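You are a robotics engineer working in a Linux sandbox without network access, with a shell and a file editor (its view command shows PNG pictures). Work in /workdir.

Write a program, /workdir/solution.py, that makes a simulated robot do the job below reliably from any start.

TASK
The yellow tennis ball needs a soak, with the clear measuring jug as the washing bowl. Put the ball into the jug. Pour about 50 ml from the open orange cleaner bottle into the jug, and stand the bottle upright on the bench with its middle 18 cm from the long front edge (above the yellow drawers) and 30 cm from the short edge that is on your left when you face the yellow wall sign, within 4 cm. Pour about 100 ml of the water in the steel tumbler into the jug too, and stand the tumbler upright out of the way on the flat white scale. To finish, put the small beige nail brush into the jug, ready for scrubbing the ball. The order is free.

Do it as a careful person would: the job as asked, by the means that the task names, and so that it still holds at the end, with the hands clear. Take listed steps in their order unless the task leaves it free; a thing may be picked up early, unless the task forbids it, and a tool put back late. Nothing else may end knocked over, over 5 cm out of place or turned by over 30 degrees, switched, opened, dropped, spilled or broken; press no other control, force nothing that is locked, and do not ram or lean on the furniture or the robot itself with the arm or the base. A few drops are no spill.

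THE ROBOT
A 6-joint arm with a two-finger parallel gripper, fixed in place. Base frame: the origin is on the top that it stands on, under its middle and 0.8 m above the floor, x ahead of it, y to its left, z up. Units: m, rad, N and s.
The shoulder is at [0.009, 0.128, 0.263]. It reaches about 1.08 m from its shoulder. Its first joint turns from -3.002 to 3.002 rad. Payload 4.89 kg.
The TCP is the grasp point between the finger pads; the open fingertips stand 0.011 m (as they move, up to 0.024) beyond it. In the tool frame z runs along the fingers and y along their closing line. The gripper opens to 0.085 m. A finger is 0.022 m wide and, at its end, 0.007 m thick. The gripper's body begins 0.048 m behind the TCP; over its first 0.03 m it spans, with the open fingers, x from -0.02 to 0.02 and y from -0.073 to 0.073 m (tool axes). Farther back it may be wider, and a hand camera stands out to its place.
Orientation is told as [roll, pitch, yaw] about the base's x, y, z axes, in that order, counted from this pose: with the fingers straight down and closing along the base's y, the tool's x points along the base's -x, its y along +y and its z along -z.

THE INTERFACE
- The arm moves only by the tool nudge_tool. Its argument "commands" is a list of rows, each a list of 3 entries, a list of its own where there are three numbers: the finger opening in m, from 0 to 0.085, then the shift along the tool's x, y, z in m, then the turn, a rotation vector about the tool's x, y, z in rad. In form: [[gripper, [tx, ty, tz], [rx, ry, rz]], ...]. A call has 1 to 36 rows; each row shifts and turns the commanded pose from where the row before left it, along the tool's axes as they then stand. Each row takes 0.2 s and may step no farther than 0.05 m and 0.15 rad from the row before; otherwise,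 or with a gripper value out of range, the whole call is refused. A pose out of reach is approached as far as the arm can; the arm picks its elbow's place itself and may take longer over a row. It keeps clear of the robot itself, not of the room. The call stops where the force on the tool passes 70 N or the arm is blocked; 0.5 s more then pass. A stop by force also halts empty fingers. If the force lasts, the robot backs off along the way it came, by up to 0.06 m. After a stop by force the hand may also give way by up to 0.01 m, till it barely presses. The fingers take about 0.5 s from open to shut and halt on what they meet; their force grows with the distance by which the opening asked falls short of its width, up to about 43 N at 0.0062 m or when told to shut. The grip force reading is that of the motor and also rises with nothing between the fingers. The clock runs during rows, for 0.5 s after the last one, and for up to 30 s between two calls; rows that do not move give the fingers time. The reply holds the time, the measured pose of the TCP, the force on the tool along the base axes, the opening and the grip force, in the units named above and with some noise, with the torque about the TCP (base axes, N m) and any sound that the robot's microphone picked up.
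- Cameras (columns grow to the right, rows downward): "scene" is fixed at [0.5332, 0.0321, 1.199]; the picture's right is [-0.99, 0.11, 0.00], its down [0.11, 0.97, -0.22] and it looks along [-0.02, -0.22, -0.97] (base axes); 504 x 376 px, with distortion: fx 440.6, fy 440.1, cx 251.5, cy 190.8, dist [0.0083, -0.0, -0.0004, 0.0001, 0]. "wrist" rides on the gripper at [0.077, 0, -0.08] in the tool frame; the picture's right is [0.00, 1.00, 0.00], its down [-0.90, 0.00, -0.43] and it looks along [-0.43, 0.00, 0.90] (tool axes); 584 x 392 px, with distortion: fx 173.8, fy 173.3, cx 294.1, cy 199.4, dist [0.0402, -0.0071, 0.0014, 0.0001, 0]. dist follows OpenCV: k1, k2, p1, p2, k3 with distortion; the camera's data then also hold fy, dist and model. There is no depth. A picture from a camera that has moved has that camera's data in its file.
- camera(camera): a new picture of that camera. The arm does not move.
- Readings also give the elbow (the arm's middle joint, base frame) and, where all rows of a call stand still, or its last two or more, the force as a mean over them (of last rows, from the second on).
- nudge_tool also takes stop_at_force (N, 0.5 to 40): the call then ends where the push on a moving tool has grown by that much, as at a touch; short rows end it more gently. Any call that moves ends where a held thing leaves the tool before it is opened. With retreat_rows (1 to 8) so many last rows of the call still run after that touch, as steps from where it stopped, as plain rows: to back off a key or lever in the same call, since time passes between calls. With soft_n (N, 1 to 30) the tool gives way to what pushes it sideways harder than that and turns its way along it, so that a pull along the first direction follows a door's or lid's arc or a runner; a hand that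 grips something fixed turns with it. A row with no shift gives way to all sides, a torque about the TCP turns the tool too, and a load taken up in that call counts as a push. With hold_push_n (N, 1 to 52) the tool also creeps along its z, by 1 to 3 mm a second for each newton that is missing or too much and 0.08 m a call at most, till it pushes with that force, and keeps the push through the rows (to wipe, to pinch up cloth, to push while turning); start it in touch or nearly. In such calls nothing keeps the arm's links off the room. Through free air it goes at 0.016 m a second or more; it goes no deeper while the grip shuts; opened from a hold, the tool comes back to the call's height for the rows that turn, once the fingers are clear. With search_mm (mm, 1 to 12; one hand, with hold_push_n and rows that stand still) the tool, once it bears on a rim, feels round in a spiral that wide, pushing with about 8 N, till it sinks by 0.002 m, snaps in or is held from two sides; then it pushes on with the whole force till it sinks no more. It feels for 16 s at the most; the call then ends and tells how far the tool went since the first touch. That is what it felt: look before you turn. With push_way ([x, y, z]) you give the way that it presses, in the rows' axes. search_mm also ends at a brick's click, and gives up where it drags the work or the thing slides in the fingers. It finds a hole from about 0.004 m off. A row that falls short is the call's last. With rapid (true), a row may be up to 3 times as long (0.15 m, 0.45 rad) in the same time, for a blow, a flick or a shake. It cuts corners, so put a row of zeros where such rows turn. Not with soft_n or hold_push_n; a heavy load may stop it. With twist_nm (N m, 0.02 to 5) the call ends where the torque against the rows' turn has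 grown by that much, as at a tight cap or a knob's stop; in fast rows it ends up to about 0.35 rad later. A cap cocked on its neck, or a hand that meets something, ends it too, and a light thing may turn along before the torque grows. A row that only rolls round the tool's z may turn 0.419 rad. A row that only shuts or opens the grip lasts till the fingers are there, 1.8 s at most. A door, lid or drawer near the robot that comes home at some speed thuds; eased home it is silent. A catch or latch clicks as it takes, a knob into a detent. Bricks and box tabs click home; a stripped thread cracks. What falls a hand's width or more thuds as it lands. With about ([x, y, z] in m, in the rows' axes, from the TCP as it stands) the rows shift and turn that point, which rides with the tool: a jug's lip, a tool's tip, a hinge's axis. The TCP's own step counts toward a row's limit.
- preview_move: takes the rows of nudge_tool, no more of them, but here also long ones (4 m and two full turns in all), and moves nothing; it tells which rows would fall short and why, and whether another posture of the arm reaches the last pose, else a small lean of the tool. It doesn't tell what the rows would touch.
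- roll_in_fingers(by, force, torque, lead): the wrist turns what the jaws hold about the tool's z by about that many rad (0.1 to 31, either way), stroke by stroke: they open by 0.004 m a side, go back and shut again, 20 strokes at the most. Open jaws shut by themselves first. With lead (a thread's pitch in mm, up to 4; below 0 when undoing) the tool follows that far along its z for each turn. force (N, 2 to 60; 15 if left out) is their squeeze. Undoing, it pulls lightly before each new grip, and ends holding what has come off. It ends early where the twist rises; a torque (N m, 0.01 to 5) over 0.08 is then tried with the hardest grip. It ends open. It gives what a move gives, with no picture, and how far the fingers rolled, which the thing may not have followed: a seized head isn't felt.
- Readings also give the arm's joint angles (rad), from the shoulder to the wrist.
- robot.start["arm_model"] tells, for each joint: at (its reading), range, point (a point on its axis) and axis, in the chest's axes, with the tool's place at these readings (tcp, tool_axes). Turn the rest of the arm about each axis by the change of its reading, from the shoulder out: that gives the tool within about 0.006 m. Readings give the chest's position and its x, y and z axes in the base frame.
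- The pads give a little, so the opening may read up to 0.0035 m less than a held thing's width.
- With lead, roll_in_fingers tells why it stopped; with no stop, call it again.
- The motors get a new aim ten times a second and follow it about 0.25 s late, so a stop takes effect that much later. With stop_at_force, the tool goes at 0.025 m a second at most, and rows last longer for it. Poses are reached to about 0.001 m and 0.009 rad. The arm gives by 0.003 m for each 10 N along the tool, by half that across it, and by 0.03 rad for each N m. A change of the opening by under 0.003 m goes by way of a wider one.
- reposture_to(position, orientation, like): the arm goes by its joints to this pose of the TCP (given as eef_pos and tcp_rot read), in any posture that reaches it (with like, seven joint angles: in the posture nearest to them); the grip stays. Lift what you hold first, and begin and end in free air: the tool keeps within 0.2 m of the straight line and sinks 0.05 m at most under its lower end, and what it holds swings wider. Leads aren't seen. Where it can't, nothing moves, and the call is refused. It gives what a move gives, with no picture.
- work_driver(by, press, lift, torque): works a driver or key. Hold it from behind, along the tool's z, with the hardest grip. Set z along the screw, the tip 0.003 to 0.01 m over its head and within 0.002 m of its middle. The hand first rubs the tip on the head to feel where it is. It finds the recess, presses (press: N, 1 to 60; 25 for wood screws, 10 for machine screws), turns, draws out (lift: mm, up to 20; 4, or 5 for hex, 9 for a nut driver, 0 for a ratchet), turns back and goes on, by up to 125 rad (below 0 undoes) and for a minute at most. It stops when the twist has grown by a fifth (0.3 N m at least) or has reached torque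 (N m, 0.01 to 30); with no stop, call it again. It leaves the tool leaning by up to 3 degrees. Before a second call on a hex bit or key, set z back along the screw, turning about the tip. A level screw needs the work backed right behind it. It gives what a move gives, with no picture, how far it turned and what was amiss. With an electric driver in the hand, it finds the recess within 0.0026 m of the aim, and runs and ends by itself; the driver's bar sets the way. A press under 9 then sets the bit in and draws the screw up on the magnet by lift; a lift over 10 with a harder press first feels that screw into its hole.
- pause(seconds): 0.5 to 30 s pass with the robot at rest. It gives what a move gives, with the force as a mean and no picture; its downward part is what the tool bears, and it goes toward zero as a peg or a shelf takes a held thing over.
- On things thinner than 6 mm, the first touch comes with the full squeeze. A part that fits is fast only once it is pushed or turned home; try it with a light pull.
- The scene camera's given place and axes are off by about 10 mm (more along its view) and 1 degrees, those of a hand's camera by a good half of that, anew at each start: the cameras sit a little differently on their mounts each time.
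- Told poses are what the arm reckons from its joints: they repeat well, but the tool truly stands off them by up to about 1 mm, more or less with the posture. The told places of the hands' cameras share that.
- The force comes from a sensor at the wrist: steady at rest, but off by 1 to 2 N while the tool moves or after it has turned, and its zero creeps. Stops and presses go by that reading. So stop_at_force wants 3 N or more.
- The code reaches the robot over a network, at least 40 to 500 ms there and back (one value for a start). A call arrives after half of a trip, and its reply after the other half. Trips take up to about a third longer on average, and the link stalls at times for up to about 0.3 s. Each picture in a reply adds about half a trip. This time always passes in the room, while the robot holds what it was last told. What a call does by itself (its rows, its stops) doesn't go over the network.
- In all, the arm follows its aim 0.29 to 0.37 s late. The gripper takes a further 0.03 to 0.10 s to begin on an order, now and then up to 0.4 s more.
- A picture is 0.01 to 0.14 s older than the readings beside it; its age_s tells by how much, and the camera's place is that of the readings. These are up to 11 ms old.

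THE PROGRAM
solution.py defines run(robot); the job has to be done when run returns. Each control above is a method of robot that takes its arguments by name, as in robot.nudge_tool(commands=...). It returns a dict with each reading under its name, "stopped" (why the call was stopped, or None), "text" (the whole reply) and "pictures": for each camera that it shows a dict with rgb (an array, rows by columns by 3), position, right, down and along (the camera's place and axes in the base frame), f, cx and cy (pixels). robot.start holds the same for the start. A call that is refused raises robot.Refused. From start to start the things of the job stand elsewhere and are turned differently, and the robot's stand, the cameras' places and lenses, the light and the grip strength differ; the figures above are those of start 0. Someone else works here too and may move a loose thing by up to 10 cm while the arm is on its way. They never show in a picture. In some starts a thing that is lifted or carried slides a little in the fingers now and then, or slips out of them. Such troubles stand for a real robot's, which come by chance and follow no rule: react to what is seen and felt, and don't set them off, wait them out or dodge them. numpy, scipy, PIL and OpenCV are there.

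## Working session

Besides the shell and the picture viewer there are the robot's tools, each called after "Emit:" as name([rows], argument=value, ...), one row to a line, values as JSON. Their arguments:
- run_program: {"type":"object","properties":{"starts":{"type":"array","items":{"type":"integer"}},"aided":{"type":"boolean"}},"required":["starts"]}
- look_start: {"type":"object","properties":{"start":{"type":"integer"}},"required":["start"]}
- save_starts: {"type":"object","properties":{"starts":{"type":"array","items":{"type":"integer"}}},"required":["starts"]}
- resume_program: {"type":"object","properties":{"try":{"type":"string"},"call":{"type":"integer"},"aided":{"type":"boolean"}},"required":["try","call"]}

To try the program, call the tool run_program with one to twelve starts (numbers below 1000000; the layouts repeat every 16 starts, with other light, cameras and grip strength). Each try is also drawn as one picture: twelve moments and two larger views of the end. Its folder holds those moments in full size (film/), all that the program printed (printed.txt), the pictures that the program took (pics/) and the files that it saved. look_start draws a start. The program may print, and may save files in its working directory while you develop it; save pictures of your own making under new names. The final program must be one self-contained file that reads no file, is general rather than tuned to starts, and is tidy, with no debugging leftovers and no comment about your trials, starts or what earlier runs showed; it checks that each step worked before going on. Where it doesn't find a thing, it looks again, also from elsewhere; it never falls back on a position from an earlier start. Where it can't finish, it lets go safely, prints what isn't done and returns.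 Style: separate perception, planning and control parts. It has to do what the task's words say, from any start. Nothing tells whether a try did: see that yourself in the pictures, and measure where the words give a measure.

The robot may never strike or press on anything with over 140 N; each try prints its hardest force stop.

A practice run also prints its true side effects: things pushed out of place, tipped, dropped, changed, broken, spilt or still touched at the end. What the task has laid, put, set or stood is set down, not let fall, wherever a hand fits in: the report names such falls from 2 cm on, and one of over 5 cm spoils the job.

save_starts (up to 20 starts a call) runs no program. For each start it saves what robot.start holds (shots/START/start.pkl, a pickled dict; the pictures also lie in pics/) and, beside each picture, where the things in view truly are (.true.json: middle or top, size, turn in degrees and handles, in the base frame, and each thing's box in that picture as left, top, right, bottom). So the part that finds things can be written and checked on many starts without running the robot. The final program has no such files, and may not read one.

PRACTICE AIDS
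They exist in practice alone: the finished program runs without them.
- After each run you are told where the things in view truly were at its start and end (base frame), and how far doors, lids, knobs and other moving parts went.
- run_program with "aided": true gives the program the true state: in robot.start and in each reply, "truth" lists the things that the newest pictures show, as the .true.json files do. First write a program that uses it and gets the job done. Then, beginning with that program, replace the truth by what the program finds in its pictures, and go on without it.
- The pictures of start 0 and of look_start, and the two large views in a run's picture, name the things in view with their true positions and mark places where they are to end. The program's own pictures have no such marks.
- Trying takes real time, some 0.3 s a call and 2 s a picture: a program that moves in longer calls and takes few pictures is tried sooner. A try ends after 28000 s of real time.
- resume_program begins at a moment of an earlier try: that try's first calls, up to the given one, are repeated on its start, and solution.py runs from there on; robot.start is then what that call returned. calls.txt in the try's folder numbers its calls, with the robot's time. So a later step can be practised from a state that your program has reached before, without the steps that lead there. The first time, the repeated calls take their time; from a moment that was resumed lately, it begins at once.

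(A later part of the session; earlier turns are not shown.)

```bash
cd /workdir; cat > tmp/tab.py <<'E'
import json,pickle,numpy as np
for i in range(16):
    t=json.load(open(f'shots/{i}/pics/000_scene.true.json'))['things']
    t2=json.load(open(f'shots/{i}/pics/000_wrist.true.json'))['things']
    d={o['name']:o for o in t2+t}
    s=pickle.load(open(f'shots/{i}/start.pkl','rb'))
    b=d['cleaning bench top']
    a=np.radians(b['yaw']-90); R=np.array([[np.cos(a),-np.sin(a)],[np.sin(a),np.cos(a)]]); c=np.array(b['top'][:2])
    f=lambda p: np.round(R.T@(np.array(p[:2])-c),3)
    print(i,'eef',s['eef_pos'],s['tcp_rot'],'benchyaw',b['yaw']-90,'top',b['top'],b['size'],'base',f([0,0]),'cam',f(s['pictures']['scene']['position']),s['pictures']['scene']['position'][2],s['pictures']['scene']['f'],s['pictures']['wrist']['f'],'q',s['joint angles'])
    for n,o in d.items():
        if 'bench top' in n: continue
        if 'size' not in o: print('     ',o); continue
        p=o.get('centre',o.get('top'))
        print('    ',o['name'][:14].ljust(14),f(p),p[2],o['size'],(o['yaw']-b['yaw']+90+180)%360-180, 'r=%.2f'%np.hypot(*p[:2]))
E
python3 tmp/tab.py
```

```text
0 eef [0.5159, 0.3259, 0.4589] [0.002, 0.002, 0.0] benchyaw 0.0 top [0.58, -0.24, 0.0] [0.72, 1.36] base [-0.58  0.24] cam [-0.047  0.272] 1.199 440.6 173.8 q [0.379, 0.124, 0.0, 1.405, 1.529, 1.569, 0.379]
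     tennis ball    [0.068 0.269] 0.033 [0.066, 0.066, 0.066] 97.0 r=0.65
     measuring jug  [0.19  0.205] 0.073 [0.173, 0.12, 0.145] 90.0 r=0.77
     cleaner bottle [0.02 0.16] 0.124 [0.1, 0.062, 0.248] 90.0 r=0.61
     steel tumbler  [-0.205  0.262] 0.053 [0.072, 0.07, 0.106] -170.0 r=0.38
     kitchen scale  [-0.18  -0.278] 0.018 [0.146, 0.14] -180.0 r=0.65
     nail brush     [-0.075  0.157] 0.017 [0.095, 0.036, 0.034] 105.0 r=0.51
1 eef [0.4866, -0.0097, 0.3991] [0.0, 0.002, 0.0] benchyaw 45.0 top [0.58, 0.24, 0.0] [0.72, 1.36] base [-0.58  0.24] cam [-0.046  0.106] 1.2103 383.3 173.8 q [-0.34, -0.201, 0.0, 1.869, 1.667, 1.573, -0.342]
     tennis ball    [0.066 0.305] 0.033 [0.066, 0.066, 0.066] 100.0 r=0.65
     measuring jug  [0.19  0.205] 0.073 [0.173, 0.12, 0.145] 90.0 r=0.77
     cleaner bottle [0.016 0.175] 0.124 [0.1, 0.062, 0.248] 57.0 r=0.60
     steel tumbler  [-0.252  0.248] 0.053 [0.072, 0.07, 0.106] 140.0 r=0.33
     kitchen scale  [-0.18  -0.277] 0.018 [0.146, 0.14] -180.0 r=0.65
     nail brush     [-0.044  0.334] 0.017 [0.095, 0.036, 0.034] 34.0 r=0.54
     short two and  [-0.3  -0.02] 0.059 [0.108, 0.181, 0.108] -180.0 r=0.38
     short five kil [-0.059 -0.02 ] 0.073 [0.132, 0.199, 0.132] -180.0 r=0.58
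      {'name': 'kitchen scale tare button', 'centre': [0.537, -0.049, 0.019], 'handles': [[0.537, -0.049, 0.021]], 'moves': 'slides', 'axis': [0.0, 0.0, -1.0], 'now': -0.0, 'shut_open': [0.0, 0.002], 'box': [141, 188, 147, 195]}
     kitchen scale  [-0.18 -0.26] 0.009 [0.17, 0.22, 0.018] -180.0 r=0.64
      {'name': 'spray bottle trigger', 'centre': [0.851, 0.167, 0.225], 'handles': [[0.846, 0.172, 0.22]], 'moves': 'turns', 'axis': [-0.71, -0.71, 0.0], 'pivot': [0.854, 0.164, 0.248], 'now': -0.0, 'shut_open': [0.0, 20.0], 'box': [159, 328, 167, 334]}
2 eef [0.5413, -0.3128, 0.4] [0.0, 0.0, 0.0] benchyaw 0.0 top [0.53, -0.24, 0.0] [0.72, 1.36] base [-0.53  0.24] cam [0.158 0.206] 1.5235 503.0 173.8 q [-0.812, 0.161, 0.0, 1.513, 1.674, 1.571, -0.813]
     tennis ball    [0.046 0.281] 0.033 [0.066, 0.066, 0.066] -76.0 r=0.58
     measuring jug  [0.19  0.205] 0.073 [0.173, 0.12, 0.145] 90.0 r=0.72
     cleaner bottle [0.014 0.174] 0.124 [0.1, 0.062, 0.248] 35.0 r=0.55
     steel tumbler  [-0.159  0.256] 0.053 [0.072, 0.07, 0.106] -174.0 r=0.37
     kitchen scale  [-0.18  -0.278] 0.018 [0.146, 0.14] -180.0 r=0.63
     nail brush     [-0.108  0.142] 0.017 [0.095, 0.036, 0.034] 20.0 r=0.43
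      {'name': 'spray bottle trigger', 'centre': [0.67, -0.483, 0.225], 'handles': [[0.67, -0.476, 0.22]], 'moves': 'turns', 'axis': [-1.0, 0.0, 0.0], 'pivot': [0.67, -0.487, 0.248], 'now': -0.0, 'shut_open': [0.0, 20.0]}
     short five kil [-0.06 -0.02] 0.073 [0.132, 0.199, 0.132] -180.0 r=0.54
     surface spray  [ 0.14 -0.28] 0.135 [0.111, 0.058, 0.27] -90.0 r=0.85
      {'name': 'sponge', 'centre': [0.7, -0.38, 0.016], 'corners': [[0.651, -0.401, 0.003], [0.739, -0.417, 0.003], [0.749, -0.358, 0.017], [0.661, -0.342, 0.029]], 'top_z': 0.032, 'box': [115, 185, 151, 223]}
      {'name': 'drawn wet wipe', 'centre': [0.693, -0.226, 0.013], 'corners': [[0.656, -0.202, 0.017], [0.708, -0.276, 0.002], [0.747, -0.239, 0.0], [0.677, -0.186, 0.023]], 'top_z': 0.034, 'own_corners': [[0.71, -0.233, 0.0], [0.684, -0.197, 0.001], [0.708, -0.276, 0.002], [0.747, -0.239, 0.0]], 'lies_open': 0.19, 'box': [163, 214, 197, 238]}
3 eef [0.4817, -0.3464, 0.466] [-0.002, 0.0, 0.0] benchyaw 0.0 top [0.58, -0.24, 0.0] [0.72, 1.36] base [-0.58  0.24] cam [0.09  0.193] 1.17 350.2 173.8 q [-0.935, 0.087, 0.0, 1.428, 1.517, 1.571, -0.935]
     tennis ball    [-0.056  0.27 ] 0.033 [0.066, 0.066, 0.066] -57.0 r=0.52
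     measuring jug  [0.188 0.207] 0.073 [0.173, 0.12, 0.145] -94.0 r=0.77
     cleaner bottle [0.031 0.169] 0.124 [0.1, 0.062, 0.248] 12.0 r=0.62
     steel tumbler  [-0.298  0.294] 0.053 [0.072, 0.07, 0.106] 116.0 r=0.29
     kitchen scale  [-0.18  -0.278] 0.018 [0.146, 0.14] -180.0 r=0.65
     nail brush     [-0.103  0.137] 0.017 [0.095, 0.036, 0.034] 6.0 r=0.49
      {'name': 'spray bottle trigger', 'centre': [0.72, -0.483, 0.225], 'handles': [[0.72, -0.476, 0.22]], 'moves': 'turns', 'axis': [-1.0, 0.0, 0.0], 'pivot': [0.72, -0.487, 0.248], 'now': -0.0, 'shut_open': [0.0, 20.0]}
     short five kil [-0.06 -0.02] 0.073 [0.132, 0.199, 0.132] -180.0 r=0.58
4 eef [0.4444, -0.2478, 0.4441] [-0.002, 0.0, 0.0] benchyaw 0.0 top [0.58, -0.24, 0.0] [0.72, 1.36] base [-0.58  0.24] cam [-0.015  0.113] 1.2214 378.3 173.8 q [-0.871, -0.129, 0.0, 1.696, 1.567, 1.571, -0.871]
     tennis ball    [0.011 0.315] 0.033 [0.066, 0.066, 0.066] 47.0 r=0.60
     measuring jug  [0.19  0.205] 0.073 [0.173, 0.12, 0.145] 90.0 r=0.77
     cleaner bottle [0.013 0.172] 0.124 [0.1, 0.062, 0.248] 17.0 r=0.60
     steel tumbler  [-0.104  0.162] 0.053 [0.072, 0.07, 0.106] 102.0 r=0.48
     kitchen scale  [-0.18  -0.278] 0.018 [0.146, 0.14] -180.0 r=0.65
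     nail brush     [-0.311  0.306] 0.017 [0.095, 0.036, 0.034] -52.0 r=0.28
     short five kil [-0.06 -0.02] 0.073 [0.132, 0.199, 0.132] -180.0 r=0.58
     short two and  [-0.3  -0.02] 0.059 [0.108, 0.181, 0.108] -180.0 r=0.38
5 eef [0.5068, 0.3194, 0.4715] [0.0, 0.0, 0.0] benchyaw 0.0 top [0.58, -0.24, 0.0] [0.72, 1.36] base [-0.58  0.24] cam [ 0.283 -0.131] 1.1553 401.3 173.8 q [0.375, 0.098, 0.0, 1.403, 1.501, 1.571, 0.374]
     tennis ball    [0.232 0.344] 0.033 [0.066, 0.066, 0.066] -92.0 r=0.82
     measuring jug  [0.19  0.205] 0.073 [0.173, 0.12, 0.145] 90.0 r=0.77
     cleaner bottle [0.003 0.171] 0.124 [0.1, 0.062, 0.248] 118.0 r=0.59
     steel tumbler  [-0.151  0.276] 0.053 [0.072, 0.07, 0.106] 85.0 r=0.43
     kitchen scale  [-0.18  -0.278] 0.018 [0.146, 0.14] -180.0 r=0.65
     nail brush     [-0.304  0.291] 0.017 [0.095, 0.036, 0.034] 47.0 r=0.28
6 eef [0.4249, -0.3873, 0.3811] [0.0, 0.0, 0.0] benchyaw 0.0 top [0.58, -0.24, 0.0] [0.72, 1.36] base [-0.58  0.24] cam [0.108 0.124] 1.2202 390.1 173.8 q [-1.07, 0.066, 0.0, 1.669, 1.735, 1.571, -1.068]
     tennis ball    [0.019 0.313] 0.033 [0.066, 0.066, 0.066] -124.0 r=0.60
     measuring jug  [0.19  0.205] 0.073 [0.173, 0.12, 0.145] 90.0 r=0.77
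     cleaner bottle [0.008 0.187] 0.124 [0.1, 0.062, 0.248] -149.0 r=0.59
     steel tumbler  [-0.122  0.169] 0.053 [0.072, 0.07, 0.106] 80.0 r=0.46
     kitchen scale  [-0.18  -0.278] 0.018 [0.146, 0.14] -180.0 r=0.65
     nail brush     [-0.147  0.353] 0.017 [0.095, 0.036, 0.034] -153.0 r=0.45
     short five kil [-0.06 -0.02] 0.073 [0.132, 0.199, 0.132] -180.0 r=0.58
      {'name': 'spray bottle trigger', 'centre': [0.72, -0.483, 0.225], 'handles': [[0.72, -0.476, 0.22]], 'moves': 'turns', 'axis': [-1.0, 0.0, 0.0], 'pivot': [0.72, -0.487, 0.248], 'now': -0.0, 'shut_open': [0.0, 20.0]}
      {'name': 'kitchen scale tare button', 'centre': [0.345, -0.414, 0.019], 'handles': [[0.345, -0.414, 0.021]], 'moves': 'slides', 'axis': [0.0, 0.0, -1.0], 'now': -0.0, 'shut_open': [0.0, 0.002], 'box': [122, 158, 128, 163]}
     short two and  [-0.3  -0.02] 0.059 [0.108, 0.181, 0.108] -180.0 r=0.38
     kitchen scale  [-0.18 -0.26] 0.009 [0.17, 0.22, 0.018] -180.0 r=0.64
     surface spray  [ 0.14 -0.28] 0.135 [0.111, 0.058, 0.27] -90.0 r=0.89
7 eef [0.4554, 0.2051, 0.3886] [0.0, 0.0, 0.0] benchyaw 0.0 top [0.58, -0.24, 0.0] [0.72, 1.36] base [-0.58  0.24] cam [0.01  0.158] 1.1718 460.1 173.8 q [0.173, -0.15, 0.0, 1.855, 1.705, 1.571, 0.173]
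     tennis ball    [0.038 0.297] 0.033 [0.066, 0.066, 0.066] 105.0 r=0.62
     measuring jug  [0.196 0.204] 0.073 [0.173, 0.12, 0.145] -76.0 r=0.78
     cleaner bottle [0.004 0.157] 0.124 [0.1, 0.062, 0.248] -177.0 r=0.59
     steel tumbler  [-0.25   0.199] 0.053 [0.072, 0.07, 0.106] -42.0 r=0.33
     kitchen scale  [-0.18  -0.278] 0.018 [0.146, 0.14] -180.0 r=0.65
     nail brush     [-0.106  0.194] 0.017 [0.095, 0.036, 0.034] 125.0 r=0.48
8 eef [0.5847, 0.1341, 0.4371] [0.0, 0.0, 0.0] benchyaw 0.0 top [0.53, -0.24, 0.0] [0.72, 1.36] base [-0.53  0.24] cam [ 0.232 -0.126] 1.1292 402.1 173.8 q [0.0, 0.079, 0.0, 1.513, 1.59, 1.571, 0.0]
     tennis ball    [0.014 0.341] 0.033 [0.066, 0.066, 0.066] -47.0 r=0.55
     measuring jug  [0.19  0.205] 0.073 [0.173, 0.12, 0.145] 90.0 r=0.72
     cleaner bottle [0.016 0.149] 0.124 [0.1, 0.062, 0.248] 106.0 r=0.55
     steel tumbler  [-0.088  0.19 ] 0.053 [0.072, 0.07, 0.106] 162.0 r=0.44
     kitchen scale  [-0.18  -0.278] 0.018 [0.146, 0.14] -180.0 r=0.63
     nail brush     [-0.274  0.289] 0.017 [0.095, 0.036, 0.034] -88.0 r=0.26
9 eef [0.3681, -0.3369, 0.4451] [0.0, 0.0, 0.0] benchyaw 0.0 top [0.58, -0.24, 0.0] [0.72, 1.36] base [-0.58  0.24] cam [0.092 0.108] 1.1734 311.9 173.8 q [-1.129, -0.131, 0.0, 1.695, 1.564, 1.571, -1.127]
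     tennis ball    [-0.052  0.341] 0.033 [0.066, 0.066, 0.066] 157.0 r=0.54
     measuring jug  [0.19  0.205] 0.073 [0.173, 0.12, 0.145] 90.0 r=0.77
     cleaner bottle [0.02 0.16] 0.124 [0.1, 0.062, 0.248] 90.0 r=0.61
     steel tumbler  [-0.301  0.291] 0.053 [0.072, 0.07, 0.106] 126.0 r=0.28
     kitchen scale  [-0.18  -0.278] 0.018 [0.146, 0.14] -180.0 r=0.65
     nail brush     [-0.074  0.212] 0.017 [0.095, 0.036, 0.034] -143.0 r=0.51
     short two and  [-0.3  -0.02] 0.059 [0.108, 0.181, 0.108] -180.0 r=0.38
     short five kil [-0.06 -0.02] 0.073 [0.132, 0.199, 0.132] -180.0 r=0.58
      {'name': 'kitchen scale tare button', 'centre': [0.345, -0.414, 0.019], 'handles': [[0.345, -0.414, 0.021]], 'moves': 'slides', 'axis': [0.0, 0.0, -1.0], 'now': -0.0, 'shut_open': [0.0, 0.002]}
      {'name': 'spray bottle trigger', 'centre': [0.72, -0.483, 0.225], 'handles': [[0.72, -0.476, 0.22]], 'moves': 'turns', 'axis': [-1.0, 0.0, 0.0], 'pivot': [0.72, -0.487, 0.248], 'now': -0.0, 'shut_open': [0.0, 20.0]}
10 eef [0.3925, -0.3686, 0.4826] [0.002, 0.0, 0.002] benchyaw 0.0 top [0.53, -0.24, 0.0] [0.72, 1.36] base [-0.53  0.24] cam [-0.     0.201] 1.2096 449.2 173.8 q [-1.11, -0.028, 0.0, 1.506, 1.475, 1.571, -1.112]
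     tennis ball    [0.071 0.312] 0.033 [0.066, 0.066, 0.066] -172.0 r=0.61
     measuring jug  [0.19  0.205] 0.073 [0.173, 0.12, 0.145] 90.0 r=0.72
     cleaner bottle [0.02 0.16] 0.124 [0.1, 0.062, 0.248] 90.0 r=0.56
     steel tumbler  [-0.186  0.302] 0.053 [0.072, 0.07, 0.106] 74.0 r=0.35
     kitchen scale  [-0.18  -0.278] 0.018 [0.146, 0.14] -180.0 r=0.63
     nail brush     [-0.073  0.142] 0.017 [0.095, 0.036, 0.034] -86.0 r=0.47
      {'name': 'spray bottle trigger', 'centre': [0.67, -0.483, 0.225], 'handles': [[0.67, -0.476, 0.22]], 'moves': 'turns', 'axis': [-1.0, 0.0, 0.0], 'pivot': [0.67, -0.487, 0.248], 'now': -0.0, 'shut_open': [0.0, 20.0], 'box': [240, 22, 247, 31]}
     short five kil [-0.06 -0.02] 0.073 [0.132, 0.199, 0.132] -180.0 r=0.54
11 eef [0.3346, -0.4165, 0.3959] [0.0, 0.0, 0.002] benchyaw 0.0 top [0.58, -0.24, 0.0] [0.72, 1.36] base [-0.58  0.24] cam [0.088 0.159] 1.193 304.2 173.8 q [-1.26, -0.019, 0.0, 1.719, 1.7, 1.571, -1.262]
     tennis ball    [0.202 0.35 ] 0.033 [0.066, 0.066, 0.066] 16.0 r=0.79
     measuring jug  [0.191 0.185] 0.073 [0.173, 0.12, 0.145] 32.0 r=0.77
     cleaner bottle [0.005 0.16 ] 0.124 [0.1, 0.062, 0.248] 104.0 r=0.59
     steel tumbler  [-0.205  0.287] 0.053 [0.072, 0.07, 0.106] 173.0 r=0.38
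     kitchen scale  [-0.18  -0.278] 0.018 [0.146, 0.14] -180.0 r=0.65
     nail brush     [0.021 0.303] 0.017 [0.095, 0.036, 0.034] 174.0 r=0.60
     short two and  [-0.3  -0.02] 0.059 [0.108, 0.181, 0.108] -180.0 r=0.38
      {'name': 'kitchen scale tare button', 'centre': [0.345, -0.414, 0.019], 'handles': [[0.345, -0.414, 0.021]], 'moves': 'slides', 'axis': [0.0, 0.0, -1.0], 'now': -0.0, 'shut_open': [0.0, 0.002]}
     kitchen scale  [-0.18 -0.26] 0.009 [0.17, 0.22, 0.018] -180.0 r=0.64
     short five kil [-0.06 -0.02] 0.073 [0.132, 0.199, 0.132] -180.0 r=0.58
      {'name': 'spray bottle trigger', 'centre': [0.72, -0.483, 0.225], 'handles': [[0.72, -0.476, 0.22]], 'moves': 'turns', 'axis': [-1.0, 0.0, 0.0], 'pivot': [0.72, -0.487, 0.248], 'now': -0.0, 'shut_open': [0.0, 20.0]}
      {'name': 'dial', 'centre': [0.08, -0.53, 0.048], 'moves': 'turns', 'axis': [0.0, 0.0, -1.0], 'pivot': [0.08, -0.53, 0.039], 'now': 0.0, 'shut_open': [0.0, 355.0], 'box': [170, 65, 186, 80]}
12 eef [0.4723, -0.3647, 0.3779] [0.0, 0.0, 0.0] benchyaw 0.0 top [0.58, -0.24, 0.0] [0.72, 1.36] base [-0.58  0.24] cam [0.089 0.055] 1.5217 503.0 173.8 q [-0.97, 0.112, 0.0, 1.627, 1.738, 1.571, -0.97]
     tennis ball    [0.001 0.317] 0.033 [0.066, 0.066, 0.066] 50.0 r=0.59
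     measuring jug  [0.19  0.205] 0.073 [0.173, 0.12, 0.145] 90.0 r=0.77
     cleaner bottle [0.02 0.16] 0.124 [0.1, 0.062, 0.248] 90.0 r=0.61
     steel tumbler  [-0.174  0.225] 0.053 [0.072, 0.07, 0.106] -149.0 r=0.41
     kitchen scale  [-0.18  -0.278] 0.018 [0.146, 0.14] -180.0 r=0.65
     nail brush     [-0.067  0.193] 0.017 [0.095, 0.036, 0.034] -77.0 r=0.52
      {'name': 'spray bottle trigger', 'centre': [0.72, -0.483, 0.225], 'handles': [[0.72, -0.476, 0.22]], 'moves': 'turns', 'axis': [-1.0, 0.0, 0.0], 'pivot': [0.72, -0.487, 0.248], 'now': -0.0, 'shut_open': [0.0, 20.0]}
     short five kil [-0.06 -0.02] 0.073 [0.132, 0.199, 0.132] -180.0 r=0.58
      {'name': 'kitchen scale tare button', 'centre': [0.345, -0.414, 0.019], 'handles': [[0.345, -0.414, 0.021]], 'moves': 'slides', 'axis': [0.0, 0.0, -1.0], 'now': -0.0, 'shut_open': [0.0, 0.002]}
     short two and  [-0.3  -0.02] 0.059 [0.108, 0.181, 0.108] -180.0 r=0.38
     kitchen scale  [-0.18 -0.26] 0.009 [0.17, 0.22, 0.018] -180.0 r=0.64
     surface spray  [ 0.14 -0.28] 0.135 [0.111, 0.058, 0.27] -90.0 r=0.89
13 eef [0.5627, 0.2168, 0.4688] [0.0, 0.0, 0.0] benchyaw 0.0 top [0.58, -0.24, 0.0] [0.72, 1.36] base [-0.58  0.24] cam [-0.251 -0.219] 1.1192 279.0 173.8 q [0.159, 0.093, 0.0, 1.415, 1.508, 1.571, 0.161]
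     tennis ball    [0.02  0.304] 0.033 [0.066, 0.066, 0.066] 138.0 r=0.60
     measuring jug  [0.175 0.194] 0.073 [0.173, 0.12, 0.145] -93.0 r=0.76
     cleaner bottle [0.02 0.16] 0.124 [0.1, 0.062, 0.248] 90.0 r=0.61
     steel tumbler  [-0.282  0.13 ] 0.053 [0.072, 0.07, 0.106] -107.0 r=0.32
     kitchen scale  [-0.18  -0.278] 0.018 [0.146, 0.14] -180.0 r=0.65
     nail brush     [-0.15   0.318] 0.017 [0.095, 0.036, 0.034] 47.0 r=0.44
14 eef [0.5724, -0.1982, 0.403] [0.0, 0.0, -0.001] benchyaw 0.0 top [0.53, -0.24, 0.0] [0.72, 1.36] base [-0.53  0.24] cam [0.109 0.206] 1.4919 503.0 173.8 q [-0.616, 0.101, 0.0, 1.573, 1.674, 1.571, -0.614]
     tennis ball    [0.069 0.054] 0.033 [0.066, 0.066, 0.066] -118.0 r=0.63
     measuring jug  [0.19  0.205] 0.073 [0.173, 0.12, 0.145] 90.0 r=0.72
     cleaner bottle [0.02 0.16] 0.124 [0.1, 0.062, 0.248] 90.0 r=0.56
     steel tumbler  [-0.106  0.167] 0.053 [0.072, 0.07, 0.106] -43.0 r=0.43
     kitchen scale  [-0.18  -0.278] 0.018 [0.146, 0.14] -180.0 r=0.63
     nail brush     [-0.057  0.276] 0.017 [0.095, 0.036, 0.034] -135.0 r=0.47
      {'name': 'spray bottle trigger', 'centre': [0.67, -0.483, 0.225], 'handles': [[0.67, -0.476, 0.22]], 'moves': 'turns', 'axis': [-1.0, 0.0, 0.0], 'pivot': [0.67, -0.487, 0.248], 'now': -0.0, 'shut_open': [0.0, 20.0]}
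     short five kil [-0.06 -0.02] 0.073 [0.132, 0.199, 0.132] -180.0 r=0.54
      {'name': 'drawn wet wipe', 'centre': [0.693, -0.226, 0.013], 'corners': [[0.656, -0.202, 0.017], [0.708, -0.276, 0.002], [0.747, -0.239, 0.0], [0.677, -0.186, 0.023]], 'top_z': 0.034, 'own_corners': [[0.71, -0.233, 0.0], [0.684, -0.197, 0.001], [0.708, -0.276, 0.002], [0.747, -0.239, 0.0]], 'lies_open': 0.19, 'box': [180, 189, 214, 211]}
      {'name': 'sponge', 'centre': [0.7, -0.38, 0.016], 'corners': [[0.651, -0.401, 0.003], [0.739, -0.417, 0.003], [0.749, -0.358, 0.017], [0.661, -0.342, 0.029]], 'top_z': 0.032, 'box': [152, 141, 190, 171]}
15 eef [0.4641, -0.1484, 0.4804] [0.0, 0.0, 0.002] benchyaw 0.0 top [0.53, -0.24, 0.0] [0.72, 1.36] base [-0.53  0.24] cam [0.246 0.18 ] 1.1108 278.2 173.8 q [-0.668, -0.192, 0.0, 1.655, 1.464, 1.571, -0.668]
     tennis ball    [-0.007  0.294] 0.033 [0.066, 0.066, 0.066] -21.0 r=0.53
     measuring jug  [0.19  0.205] 0.073 [0.173, 0.12, 0.145] 90.0 r=0.72
     cleaner bottle [0.029 0.161] 0.124 [0.1, 0.062, 0.248] -125.0 r=0.56
     steel tumbler  [-0.093  0.174] 0.053 [0.072, 0.07, 0.106] 178.0 r=0.44
     kitchen scale  [-0.18  -0.278] 0.018 [0.146, 0.14] -180.0 r=0.63
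     nail brush     [-0.287  0.217] 0.017 [0.095, 0.036, 0.034] -114.0 r=0.24
     short five kil [-0.06 -0.02] 0.073 [0.132, 0.199, 0.132] -180.0 r=0.54
```

```bash
mkdir -p /workdir/dev; cd /workdir; cat > dev/base.py <<'E'
import math, pickle, time
import numpy as np
from scipy.spatial.transform import Rotation as Rot
R0=np.diag([-1.,1,-1])
def rpy2R(r): return Rot.from_euler('xyz',r).as_matrix()@R0
def R2rpy(R): return Rot.from_matrix(R@R0).as_euler('xyz')
def rv(v): return Rot.from_rotvec(v).as_matrix()
def logR(R): return Rot.from_matrix(R).as_rotvec()
def tool(az,lean,spin=0):
    """fingers lean from straight down toward azimuth az; spin=0: camera on the lower/back side, spin=pi: camera on the upper side"""
    return rv([0,0,az])@rv([0,-lean,0])@R0@rv([0,0,spin])
class Arm:
    def __init__(s,robot):
        s.r=robot; s.g=min(0.085,robot.start['gripper_width']); s.take(robot.start); s.log=[]
    def take(s,r):
        s.last=r; s.p=np.array(r['eef_pos']); s.R=rpy2R(r['tcp_rot']); return r
    def rows(s,poses,g):
        rows=[]; p,R=s.p,s.R
        for p2,R2 in poses:
            rows.append([g,(R.T@(p2-p)).tolist(),logR(R.T@R2).tolist()]); p,R=p2,R2
        return rows
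    def go(s,p,R=None,g=None,v=0.04,w=0.12,hold=0,**kw):
        p=np.array(p,float); R=s.R if R is None else R
        if g is not None: s.g=g
        d=logR(s.R.T@R); n=max(1,math.ceil(max(np.linalg.norm(p-s.p)/v,np.linalg.norm(d)/w)))
        poses=[(s.p+(p-s.p)*i/n,s.R@rv(d*i/n)) for i in range(1,n+1)]+[(p,R)]*hold
        rows=s.rows(poses,s.g)
        for i in range(0,len(rows),36):
            s.take(s.r.nudge_tool(commands=rows[i:i+36],**kw))
            if s.last['stopped']: print('STOP',s.last['stopped']); break
        return s.last
    def shot(s,cam='wrist',tag=''):
        r=s.r.camera(camera=cam); s.log.append((tag,cam,r)); return r
    def dump(s,name='log.pkl'): pickle.dump(s.log,open(name,'wb'))
E
cat > dev/e1.py <<'E'
def run(robot):
    a=Arm(robot)
    print(robot.start.get('truth'))
    t=time.time()
    r=a.go([0.52,0.1,0.42],tool(0,0)); print(r['text'],list(r.keys()),list(r.get('pictures',{}).keys()),time.time()-t)
    r=a.shot(); print(r['text'],list(r.keys()))
    for k in range(4):
        r=robot.pause(seconds=1); print(r['text'])
    # side views from beyond the front edge
    for tag,p,R in [('jug_side',[0.77,0.17,0.03],tool(-math.pi/2,math.radians(70),math.pi)),]:
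        pass
    def look(tag,cam_pos,az,el):
        # camera on the lower side is awkward; put it on top
        R=tool(az,math.radians(90-el+25.5),math.pi)
        p=np.array(cam_pos)-R@np.array([0.077,0,-0.08])
        r=a.go(p,R); print(tag,r['eef_pos'],p,r['joint angles'],r['wrist_force'],r['moment']); a.shot(tag=tag)
    for tag,p,R in [('t1',[0.6,-0.08,0.33],tool(0,0)),('t2',[0.80,-0.05,0.30],tool(0,0)),('t3',[0.80,-0.05,0.18],tool(0,0)),('t3b',[0.80,-0.05,0.33],tool(0,0)),('t3c',[0.42,0.02,0.33],tool(0,0)),('t4',[0.42,0.02,0.15],tool(0,0)),('t4b',[0.42,0.02,0.35],tool(0,0)),
         ('t5',[0.45,-0.45,0.35],tool(0,0)),('t6',[0.45,-0.45,0.16],tool(0,0)),('t7',[0.45,-0.45,0.38],tool(0,0)),('t8',[0.6,0.25,0.38],tool(0,0)),
         ('s0',[0.6,0.25,0.38],tool(-math.pi/2,0)),('s1',[0.6,0.18,0.2],tool(-math.pi/2,math.radians(40))),('s2',[0.77,0.18,0.12],tool(-math.pi/2,math.radians(40))),('s3',[0.45,0.18,0.1],tool(-math.pi/2,math.radians(40)))]:
        r=a.go(p,R); print(tag,r['eef_pos'],p,r['tcp_rot'],r['joint angles'],r['wrist_force'],r['moment']); a.shot(tag=tag)
    a.shot('scene')
    a.dump()
E
cat dev/base.py dev/e1.py > solution.py
```

```text
(no output)
```

Emit:
run_program(starts=[0], aided=true)

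```text
start 0: the program ran to its end; ended at 54 s after 37 calls; force stops 0; side effects: none; picture: runs/003_start0/film.png
truly, at the start (base frame, m): tennis ball middle [0.648, 0.029, 0.033], turned 97.0 degrees; measuring jug middle [0.77, -0.035, 0.073], turned 90.0 degrees; cleaner bottle middle [0.6, -0.08, 0.124], turned 90.0 degrees; cleaning bench top top [0.58, -0.24, 0.0], turned 90.0 degrees; steel tumbler middle [0.375, 0.022, 0.053], turned -170.0 degrees; kitchen scale pan top [0.4, -0.518, 0.018], turned -180.0 degrees; nail brush middle [0.505, -0.083, 0.017], turned 105.0 degrees
truly, at the end (base frame, m): tennis ball middle [0.648, 0.029, 0.033], turned 97.0 degrees; measuring jug middle [0.77, -0.035, 0.073], turned 90.0 degrees; cleaner bottle middle [0.6, -0.08, 0.124], turned 90.0 degrees; cleaning bench top top [0.58, -0.24, 0.0], turned 90.0 degrees; steel tumbler middle [0.375, 0.022, 0.053], turned -170.0 degrees; kitchen scale pan top [0.4, -0.518, 0.018], turned -180.0 degrees; nail brush middle [0.505, -0.083, 0.017], turned 105.0 degrees; middle bench drawer middle [0.59, -0.03, -0.14], slid to 0.0 (shut 0.0, open 0.36); right bench drawer middle [0.177, -0.03, -0.14], slid to 0.0 (shut 0.0, open 0.36); short five kilo dumbbell middle [0.52, -0.26, 0.073], turned -180.0 degrees
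truly, parts that move: spray bottle trigger turns from 0 (shut) to 20 (open) degrees: -0 at the start, -0 to -0 on the way, -0 at the end; left bench drawer slides from 0 (shut) to 360 (open) mm: 0 at the start, 0 to 0 on the way, 0 at the end; middle bench drawer slides from 0 (shut) to 360 (open) mm: 0 at the start, 0 to 0 on the way, 0 at the end; right bench drawer slides from 0 (shut) to 360 (open) mm: 0 at the start, 0 to 0 on the way, 0 at the end; kitchen scale tare button slides from 0 (shut) to 2 (open) mm: -0 at the start, -0 to -0 on the way, -0 at the end; dial turns from 0 (shut) to 355 (open) degrees: 0 at the start, 0 to 0 on the way, 0 at the end
3
grip_force: 0.1
joint angles: [-0.075, -0.094, 0.0, 1.724, 1.63, 1.569, -0.075]
elbow: [0.0208, 0.0099, 0.6859]
chest position: [-0.0, 0.0, 0.2633]
chest axes: [[1.0, 0.0, 0.0], [0.0, 1.0, 0.0], [0.0, 0.0, 1.0]]
t1 [0.6, -0.081, 0.3307] [0.6, -0.08, 0.33] [-0.005, 0.002, 0.0] [-0.394, 0.127, 0.0, 1.733, 1.861, 1.576, -0.394] [-0.1, 0.1, 0.7] [-0.02, 0.0, 0.01]
t2 [0.8003, -0.0494, 0.3011] [0.8, -0.05, 0.3] [-0.002, -0.002, 0.0] [-0.248, 0.609, 0.0, 1.136, 1.747, 1.573, -0.248] [-0.1, 0.0, -0.5] [-0.02, -0.01, 0.0]
t3 [0.7998, -0.0496, 0.1798] [0.8, -0.05, 0.18] [0.0, -0.002, 0.0] [-0.25, 0.7, 0.0, 1.309, 2.012, 1.571, -0.25] [0.7, -0.5, -0.4] [0.07, 0.1, 0.0]
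t3b [0.8001, -0.0507, 0.3299] [0.8, -0.05, 0.33] [-0.002, 0.0, 0.0] [-0.25, 0.6, 0.0, 1.079, 1.677, 1.573, -0.25] [0.2, -0.5, -0.5] [0.09, 0.03, -0.02]
t3c [0.42, 0.0209, 0.3296] [0.42, 0.02, 0.33] [-0.002, -0.002, 0.0] [-0.323, -0.354, 0.0, 2.157, 1.805, 1.571, -0.323] [0.2, -0.4, 0.5] [0.07, 0.02, 0.0]
t4 [0.4189, 0.0205, 0.1512] [0.42, 0.02, 0.15] [0.0, 0.004, 0.0] [-0.323, -0.059, 0.0, 2.477, 2.414, 1.573, -0.325] [0.9, -0.2, 0.0] [0.03, 0.12, 0.0]
t4b [0.4207, 0.0197, 0.35] [0.42, 0.02, 0.35] [0.005, -0.002, 0.0] [-0.33, -0.365, 0.0, 2.11, 1.747, 1.566, -0.33] [0.0, 0.3, -0.6] [-0.04, 0.0, -0.02]
t5 [0.4489, -0.4499, 0.3493] [0.45, -0.45, 0.35] [0.004, 0.002, 0.0] [-1.086, 0.232, 0.0, 1.557, 1.785, 1.571, -1.087] [0.4, -0.2, 0.2] [0.01, 0.07, 0.0]
t6 [0.4501, -0.4511, 0.1605] [0.45, -0.45, 0.16] [-0.002, -0.003, 0.0] [-1.086, 0.428, 0.0, 1.826, 2.257, 1.569, -1.086] [-0.1, 0.3, 0.2] [-0.06, -0.02, 0.01]
t7 [0.4505, -0.4494, 0.38] [0.45, -0.45, 0.38] [0.0, 0.0, 0.0] [-1.082, 0.218, 0.0, 1.496, 1.714, 1.571, -1.082] [0.2, -0.1, -0.4] [0.0, 0.02, -0.01]
t8 [0.6007, 0.2509, 0.3777] [0.6, 0.25, 0.38] [-0.005, 0.003, 0.0] [0.209, 0.223, 0.0, 1.494, 1.712, 1.576, 0.209] [0.0, -0.5, 0.1] [0.06, -0.02, 0.0]
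s0 [0.5999, 0.2498, 0.3806] [0.6, 0.25, 0.38] [0.0, 0.004, -1.569] [0.204, 0.216, 0.0, 1.497, 1.714, 1.567, 1.773] [0.0, 0.8, 1.0] [0.02, -0.04, -0.06]
s1 [0.5994, 0.1797, 0.2003] [0.6, 0.18, 0.2] [0.002, -0.696, -1.572] [0.344, 0.496, 0.0, 1.682, 1.906, 2.22, 2.007] [0.4, 1.6, 2.6] [0.2, 0.01, -0.1]
s2 [0.7701, 0.1794, 0.1199] [0.77, 0.18, 0.12] [-0.002, -0.7, -1.574] [0.269, 0.915, 0.0, 1.175, 1.866, 2.239, 1.922] [0.1, 1.7, 2.1] [0.13, -0.03, -0.08]
s3 [0.45, 0.1797, 0.1003] [0.45, 0.18, 0.1] [0.003, -0.698, -1.573] [0.447, 0.45, 0.0, 2.105, 2.208, 2.19, 2.131] [0.6, 1.8, 2.8] [0.19, 0.05, -0.15]
```

```bash
cd /workdir; ls runs/003_start0 runs/003_start0/pics | head -70; cut -c1-400 runs/003_start0/printed.txt | head -42; head -8 runs/003_start0/calls.txt | cut -c1-200
```

```text
runs/003_start0:
calls.txt
film
film.png
log.pkl
pics
printed.txt
solution.py

runs/003_start0/pics:
000_scene.json
000_scene.png
000_wrist.json
000_wrist.png
002_wrist.json
002_wrist.png
010_wrist.json
010_wrist.png
012_wrist.json
012_wrist.png
014_wrist.json
014_wrist.png
017_wrist.json
017_wrist.png
020_wrist.json
020_wrist.png
022_wrist.json
022_wrist.png
024_wrist.json
024_wrist.png
027_wrist.json
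027_wrist.png
030_wrist.json
030_wrist.png
032_wrist.json
032_wrist.png
035_wrist.json
035_wrist.png
037_wrist.json
037_wrist.png
040_wrist.json
040_wrist.png
042_wrist.json
042_wrist.png
045_wrist.json
045_wrist.png
046_scene.json
046_scene.png
[{'name': 'tennis ball', 'centre': [0.648, 0.029, 0.033], 'size': [0.066, 0.066, 0.066], 'yaw': 97.0, 'tilt': 0, 'foot_top_z': [0.0, 0.066]}, {'name': 'measuring jug', 'centre': [0.77, -0.035, 0.073], 'size': [0.173, 0.12, 0.145], 'yaw': 90.0, 'tilt': 0, 'foot_top_z': [0.0, 0.145], 'handles': [[0.77, 0.045, 0.08]]}, {'name': 'cleaner bottle', 'centre': [0.6, -0.08, 0.124], 'size': [0.1, 0.062, 0.2
time: 2.0
eef_pos: [0.5201, 0.0996, 0.4204]
tcp_rot: [0.005, 0.0, 0.0]
wrist_force: [0.6, -0.3, -0.3]
moment: [0.04, 0.09, 0.01]
gripper_width: 0.0853
grip_force: 0.0
joint angles: [-0.077, -0.094, 0.0, 1.724, 1.63, 1.566, -0.077]
elbow: [0.0208, 0.0099, 0.6859]
joints allow a turn about the tool's z of: [3.142, -2.967]
chest position: [-0.0, 0.0, 0.2633]
chest axes: [[1.0, -0.0001, 0.0], [0.0001, 1.0, 0.0], [0.0, 0.0, 1.0]] ['stopped', 'text', 'time', 'eef_pos', 'tcp_rot', 'wrist_force', 'moment', 'gripper_width', 'grip_force', 'joint angles', 'elbow', "joints allow a turn about the tool's z of", 'chest position', 'chest axes', 'truth', 'pictures'] [] 1.128727912902832
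taken ['stopped', 'text', 'taken', 'truth', 'pictures']
time: 4.2
eef_pos: [0.5201, 0.0997, 0.4204]
tcp_rot: [0.002, 0.0, 0.0]
wrist_force: [0.6, 0.2, 0.1]
mean force: [0.72, -0.21, -0.1]
moment: [-0.03, 0.1, 0.0]
gripper_width: 0.0853
grip_force: 0.1
joint angles: [-0.075, -0.094, 0.0, 1.724, 1.63, 1.569, -0.075]
elbow: [0.0208, 0.0099, 0.6859]
chest position: [-0.0, 0.0, 0.2633]
chest axes: [[1.0, 0.0, 0.0], [0.0, 1.0, 0.0], [0.0, 0.0, 1.0]]
time: 6.0
eef_pos: [0.5201, 0.0997, 0.4204]
tcp_rot: [0.002, 0.0, 0.0]
wrist_force: [0.9, -0.4, 0.0]
mean force: [0.69, -0.21, -0.03]
moment: [0.06, 0.14, 0.0]
gripper_width: 0.0853
grip_force: 0.0
joint angles: [-0.075, -0.094, 0.0, 1.724, 1.63, 1.569, -0.075]
elbow: [0.0208, 0.0099, 0.6859]
chest position: [-0.0, 0.0, 0.2633]
chest axes: [[1.0, 0.0, 0.0], [0.0, 1.0, 0.0], [0.0, 0.0, 1.0]]
time: 7.8
eef_pos: [0.5201, 0.0997, 0.4204]
tcp_rot: [0.002, 0.0, 0.0]
wrist_force: [0.5, 0.2, -0.2]
1 2.0 s nudge_tool
2 2.3 s camera
3 4.2 s pause
4 6.0 s pause
5 7.8 s pause
6 9.6 s pause
7 11.8 s nudge_tool
8 12.1 s camera
```

```bash
cd /workdir; cat > dev/mont.py <<'E'
import sys
from PIL import Image
def mont(out,files,cols=2,scale=1.0,crop=None):
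    ims=[Image.open(f).convert('RGB') for f in files]
    if crop: ims=[i.crop(crop) for i in ims]
    w=max(i.width for i in ims); h=max(i.height for i in ims)
    W=Image.new('RGB',(w*cols,h*((len(ims)+cols-1)//cols)))
    for k,i in enumerate(ims): W.paste(i,((k%cols)*w,(k//cols)*h))
    if scale!=1: W=W.resize((int(W.width*scale),int(W.height*scale)),Image.LANCZOS)
    W.save(out)
if __name__=='__main__':
    mont(sys.argv[1],sys.argv[4:],int(sys.argv[2]),float(sys.argv[3]))
E
cd runs/003_start0/pics; python3 /workdir/dev/mont.py /workdir/tmp/a.png 2 1.35 010_wrist.png 014_wrist.png 022_wrist.png 030_wrist.png;  python3 /workdir/dev/mont.py /workdir/tmp/b.png 2 1.35 037_wrist.png 040_wrist.png 042_wrist.png 045_wrist.png
```

```text
(no output)
```

View /workdir/tmp/a.png

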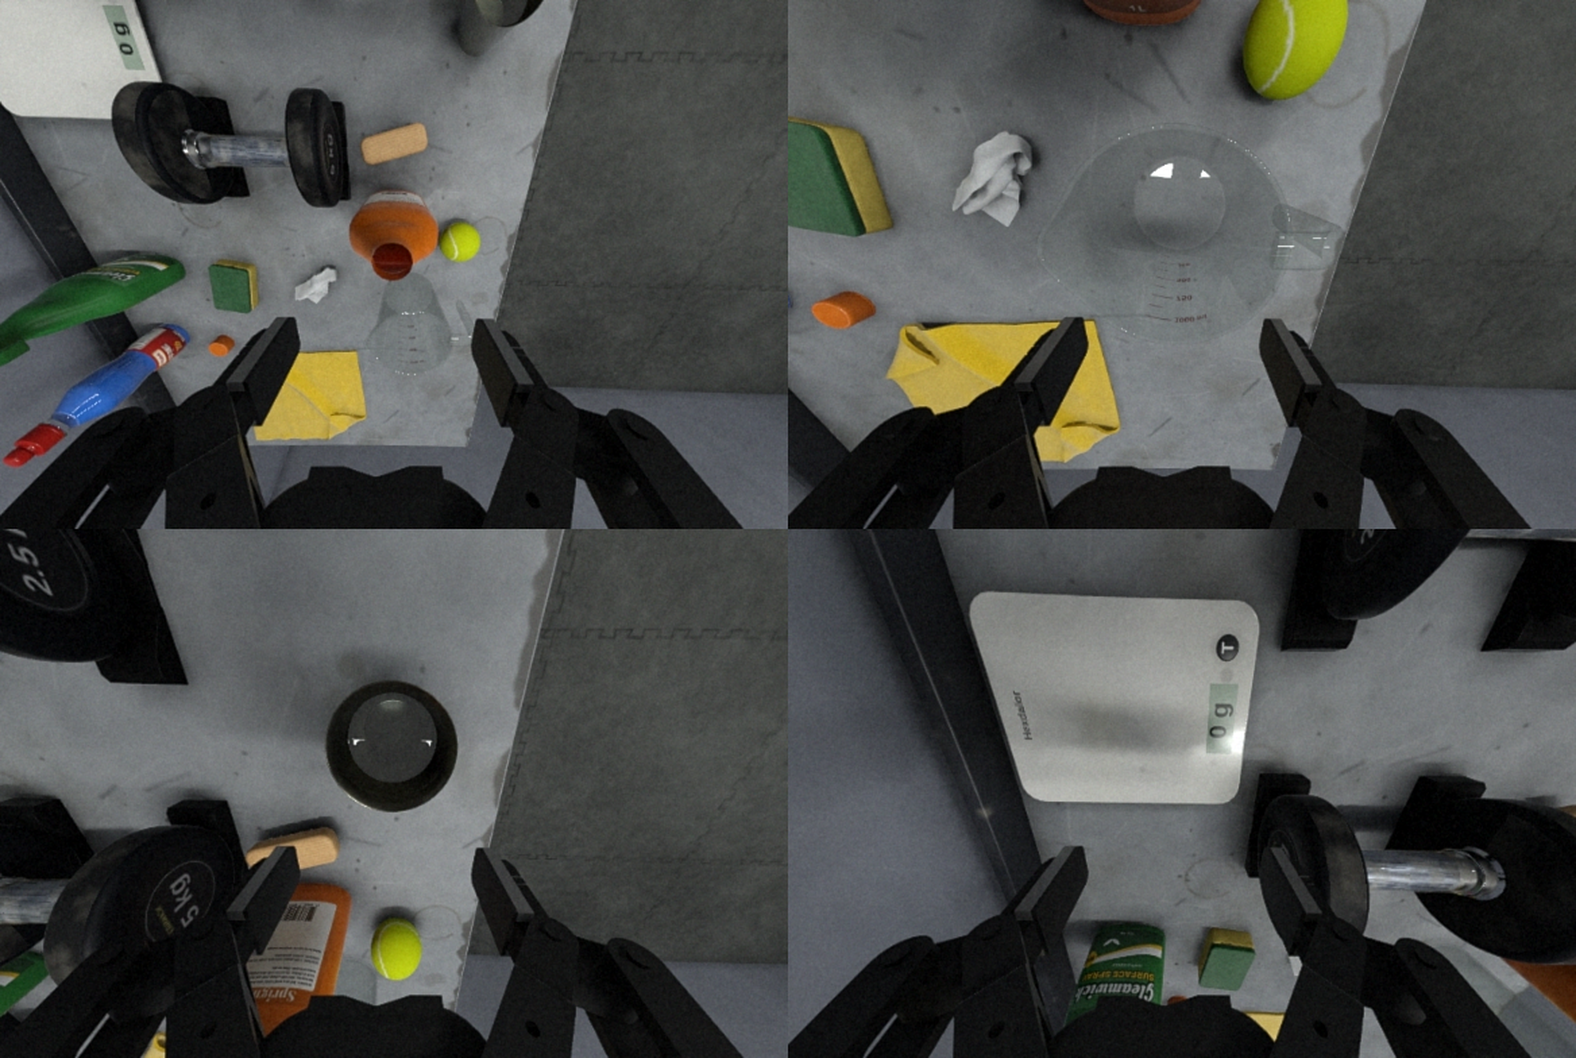

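View /workdir/tmp/b.png

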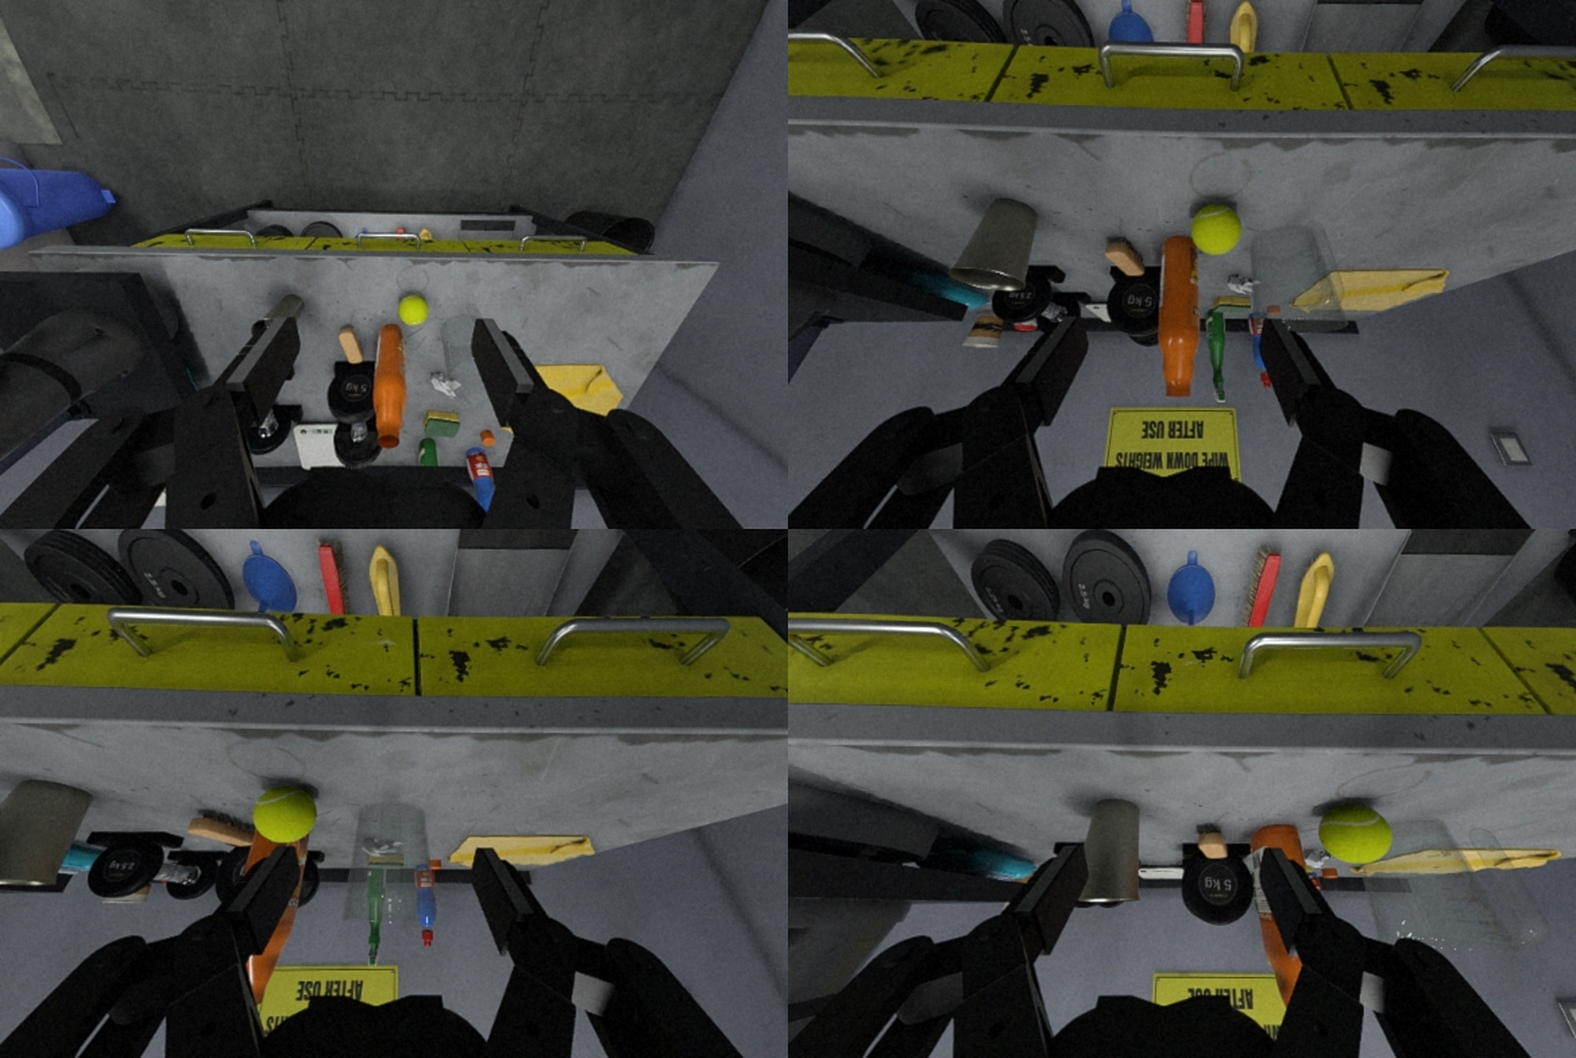

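```bash
cd /workdir; cat > dev/e2.py <<'E'
def run(robot):
    a=Arm(robot); L=[]
    def rec(tag,s):
        r=robot.pause(seconds=s); L.append((tag,s,r['time'],r['mean force'],r['moment'],r['tcp_rot'],r['eef_pos'],r['wrist_force']))
    P=[0.6,0.1,0.42]
    a.go(P,tool(0,0))
    for k in range(40): rec('rest1',1)
    for k in range(12): rec('rest5',5)
    for k in range(6): rec('rest20',20)
    for k in range(8):
        a.go(P,tool(0,0.8),w=0.1); rec('tilt',5); rec('tilt',5)
        a.go(P,tool(0,0),w=0.1); rec('back',5); rec('back',5)
    for k in range(1,21):
        a.go(P,tool(0,0.035*k),w=0.01); rec('step',5)
    for k in range(19,-1,-1):
        a.go(P,tool(0,0.035*k),w=0.01); rec('stepb',5)
    for k in range(6):
        a.go([0.6,0.1,0.37]); rec('down',5)
        a.go([0.6,0.1,0.42]); rec('up',5)
    pickle.dump(L,open('force.pkl','wb'))
E
cat dev/base.py dev/e2.py > solution.py
```

```text
(no output)
```

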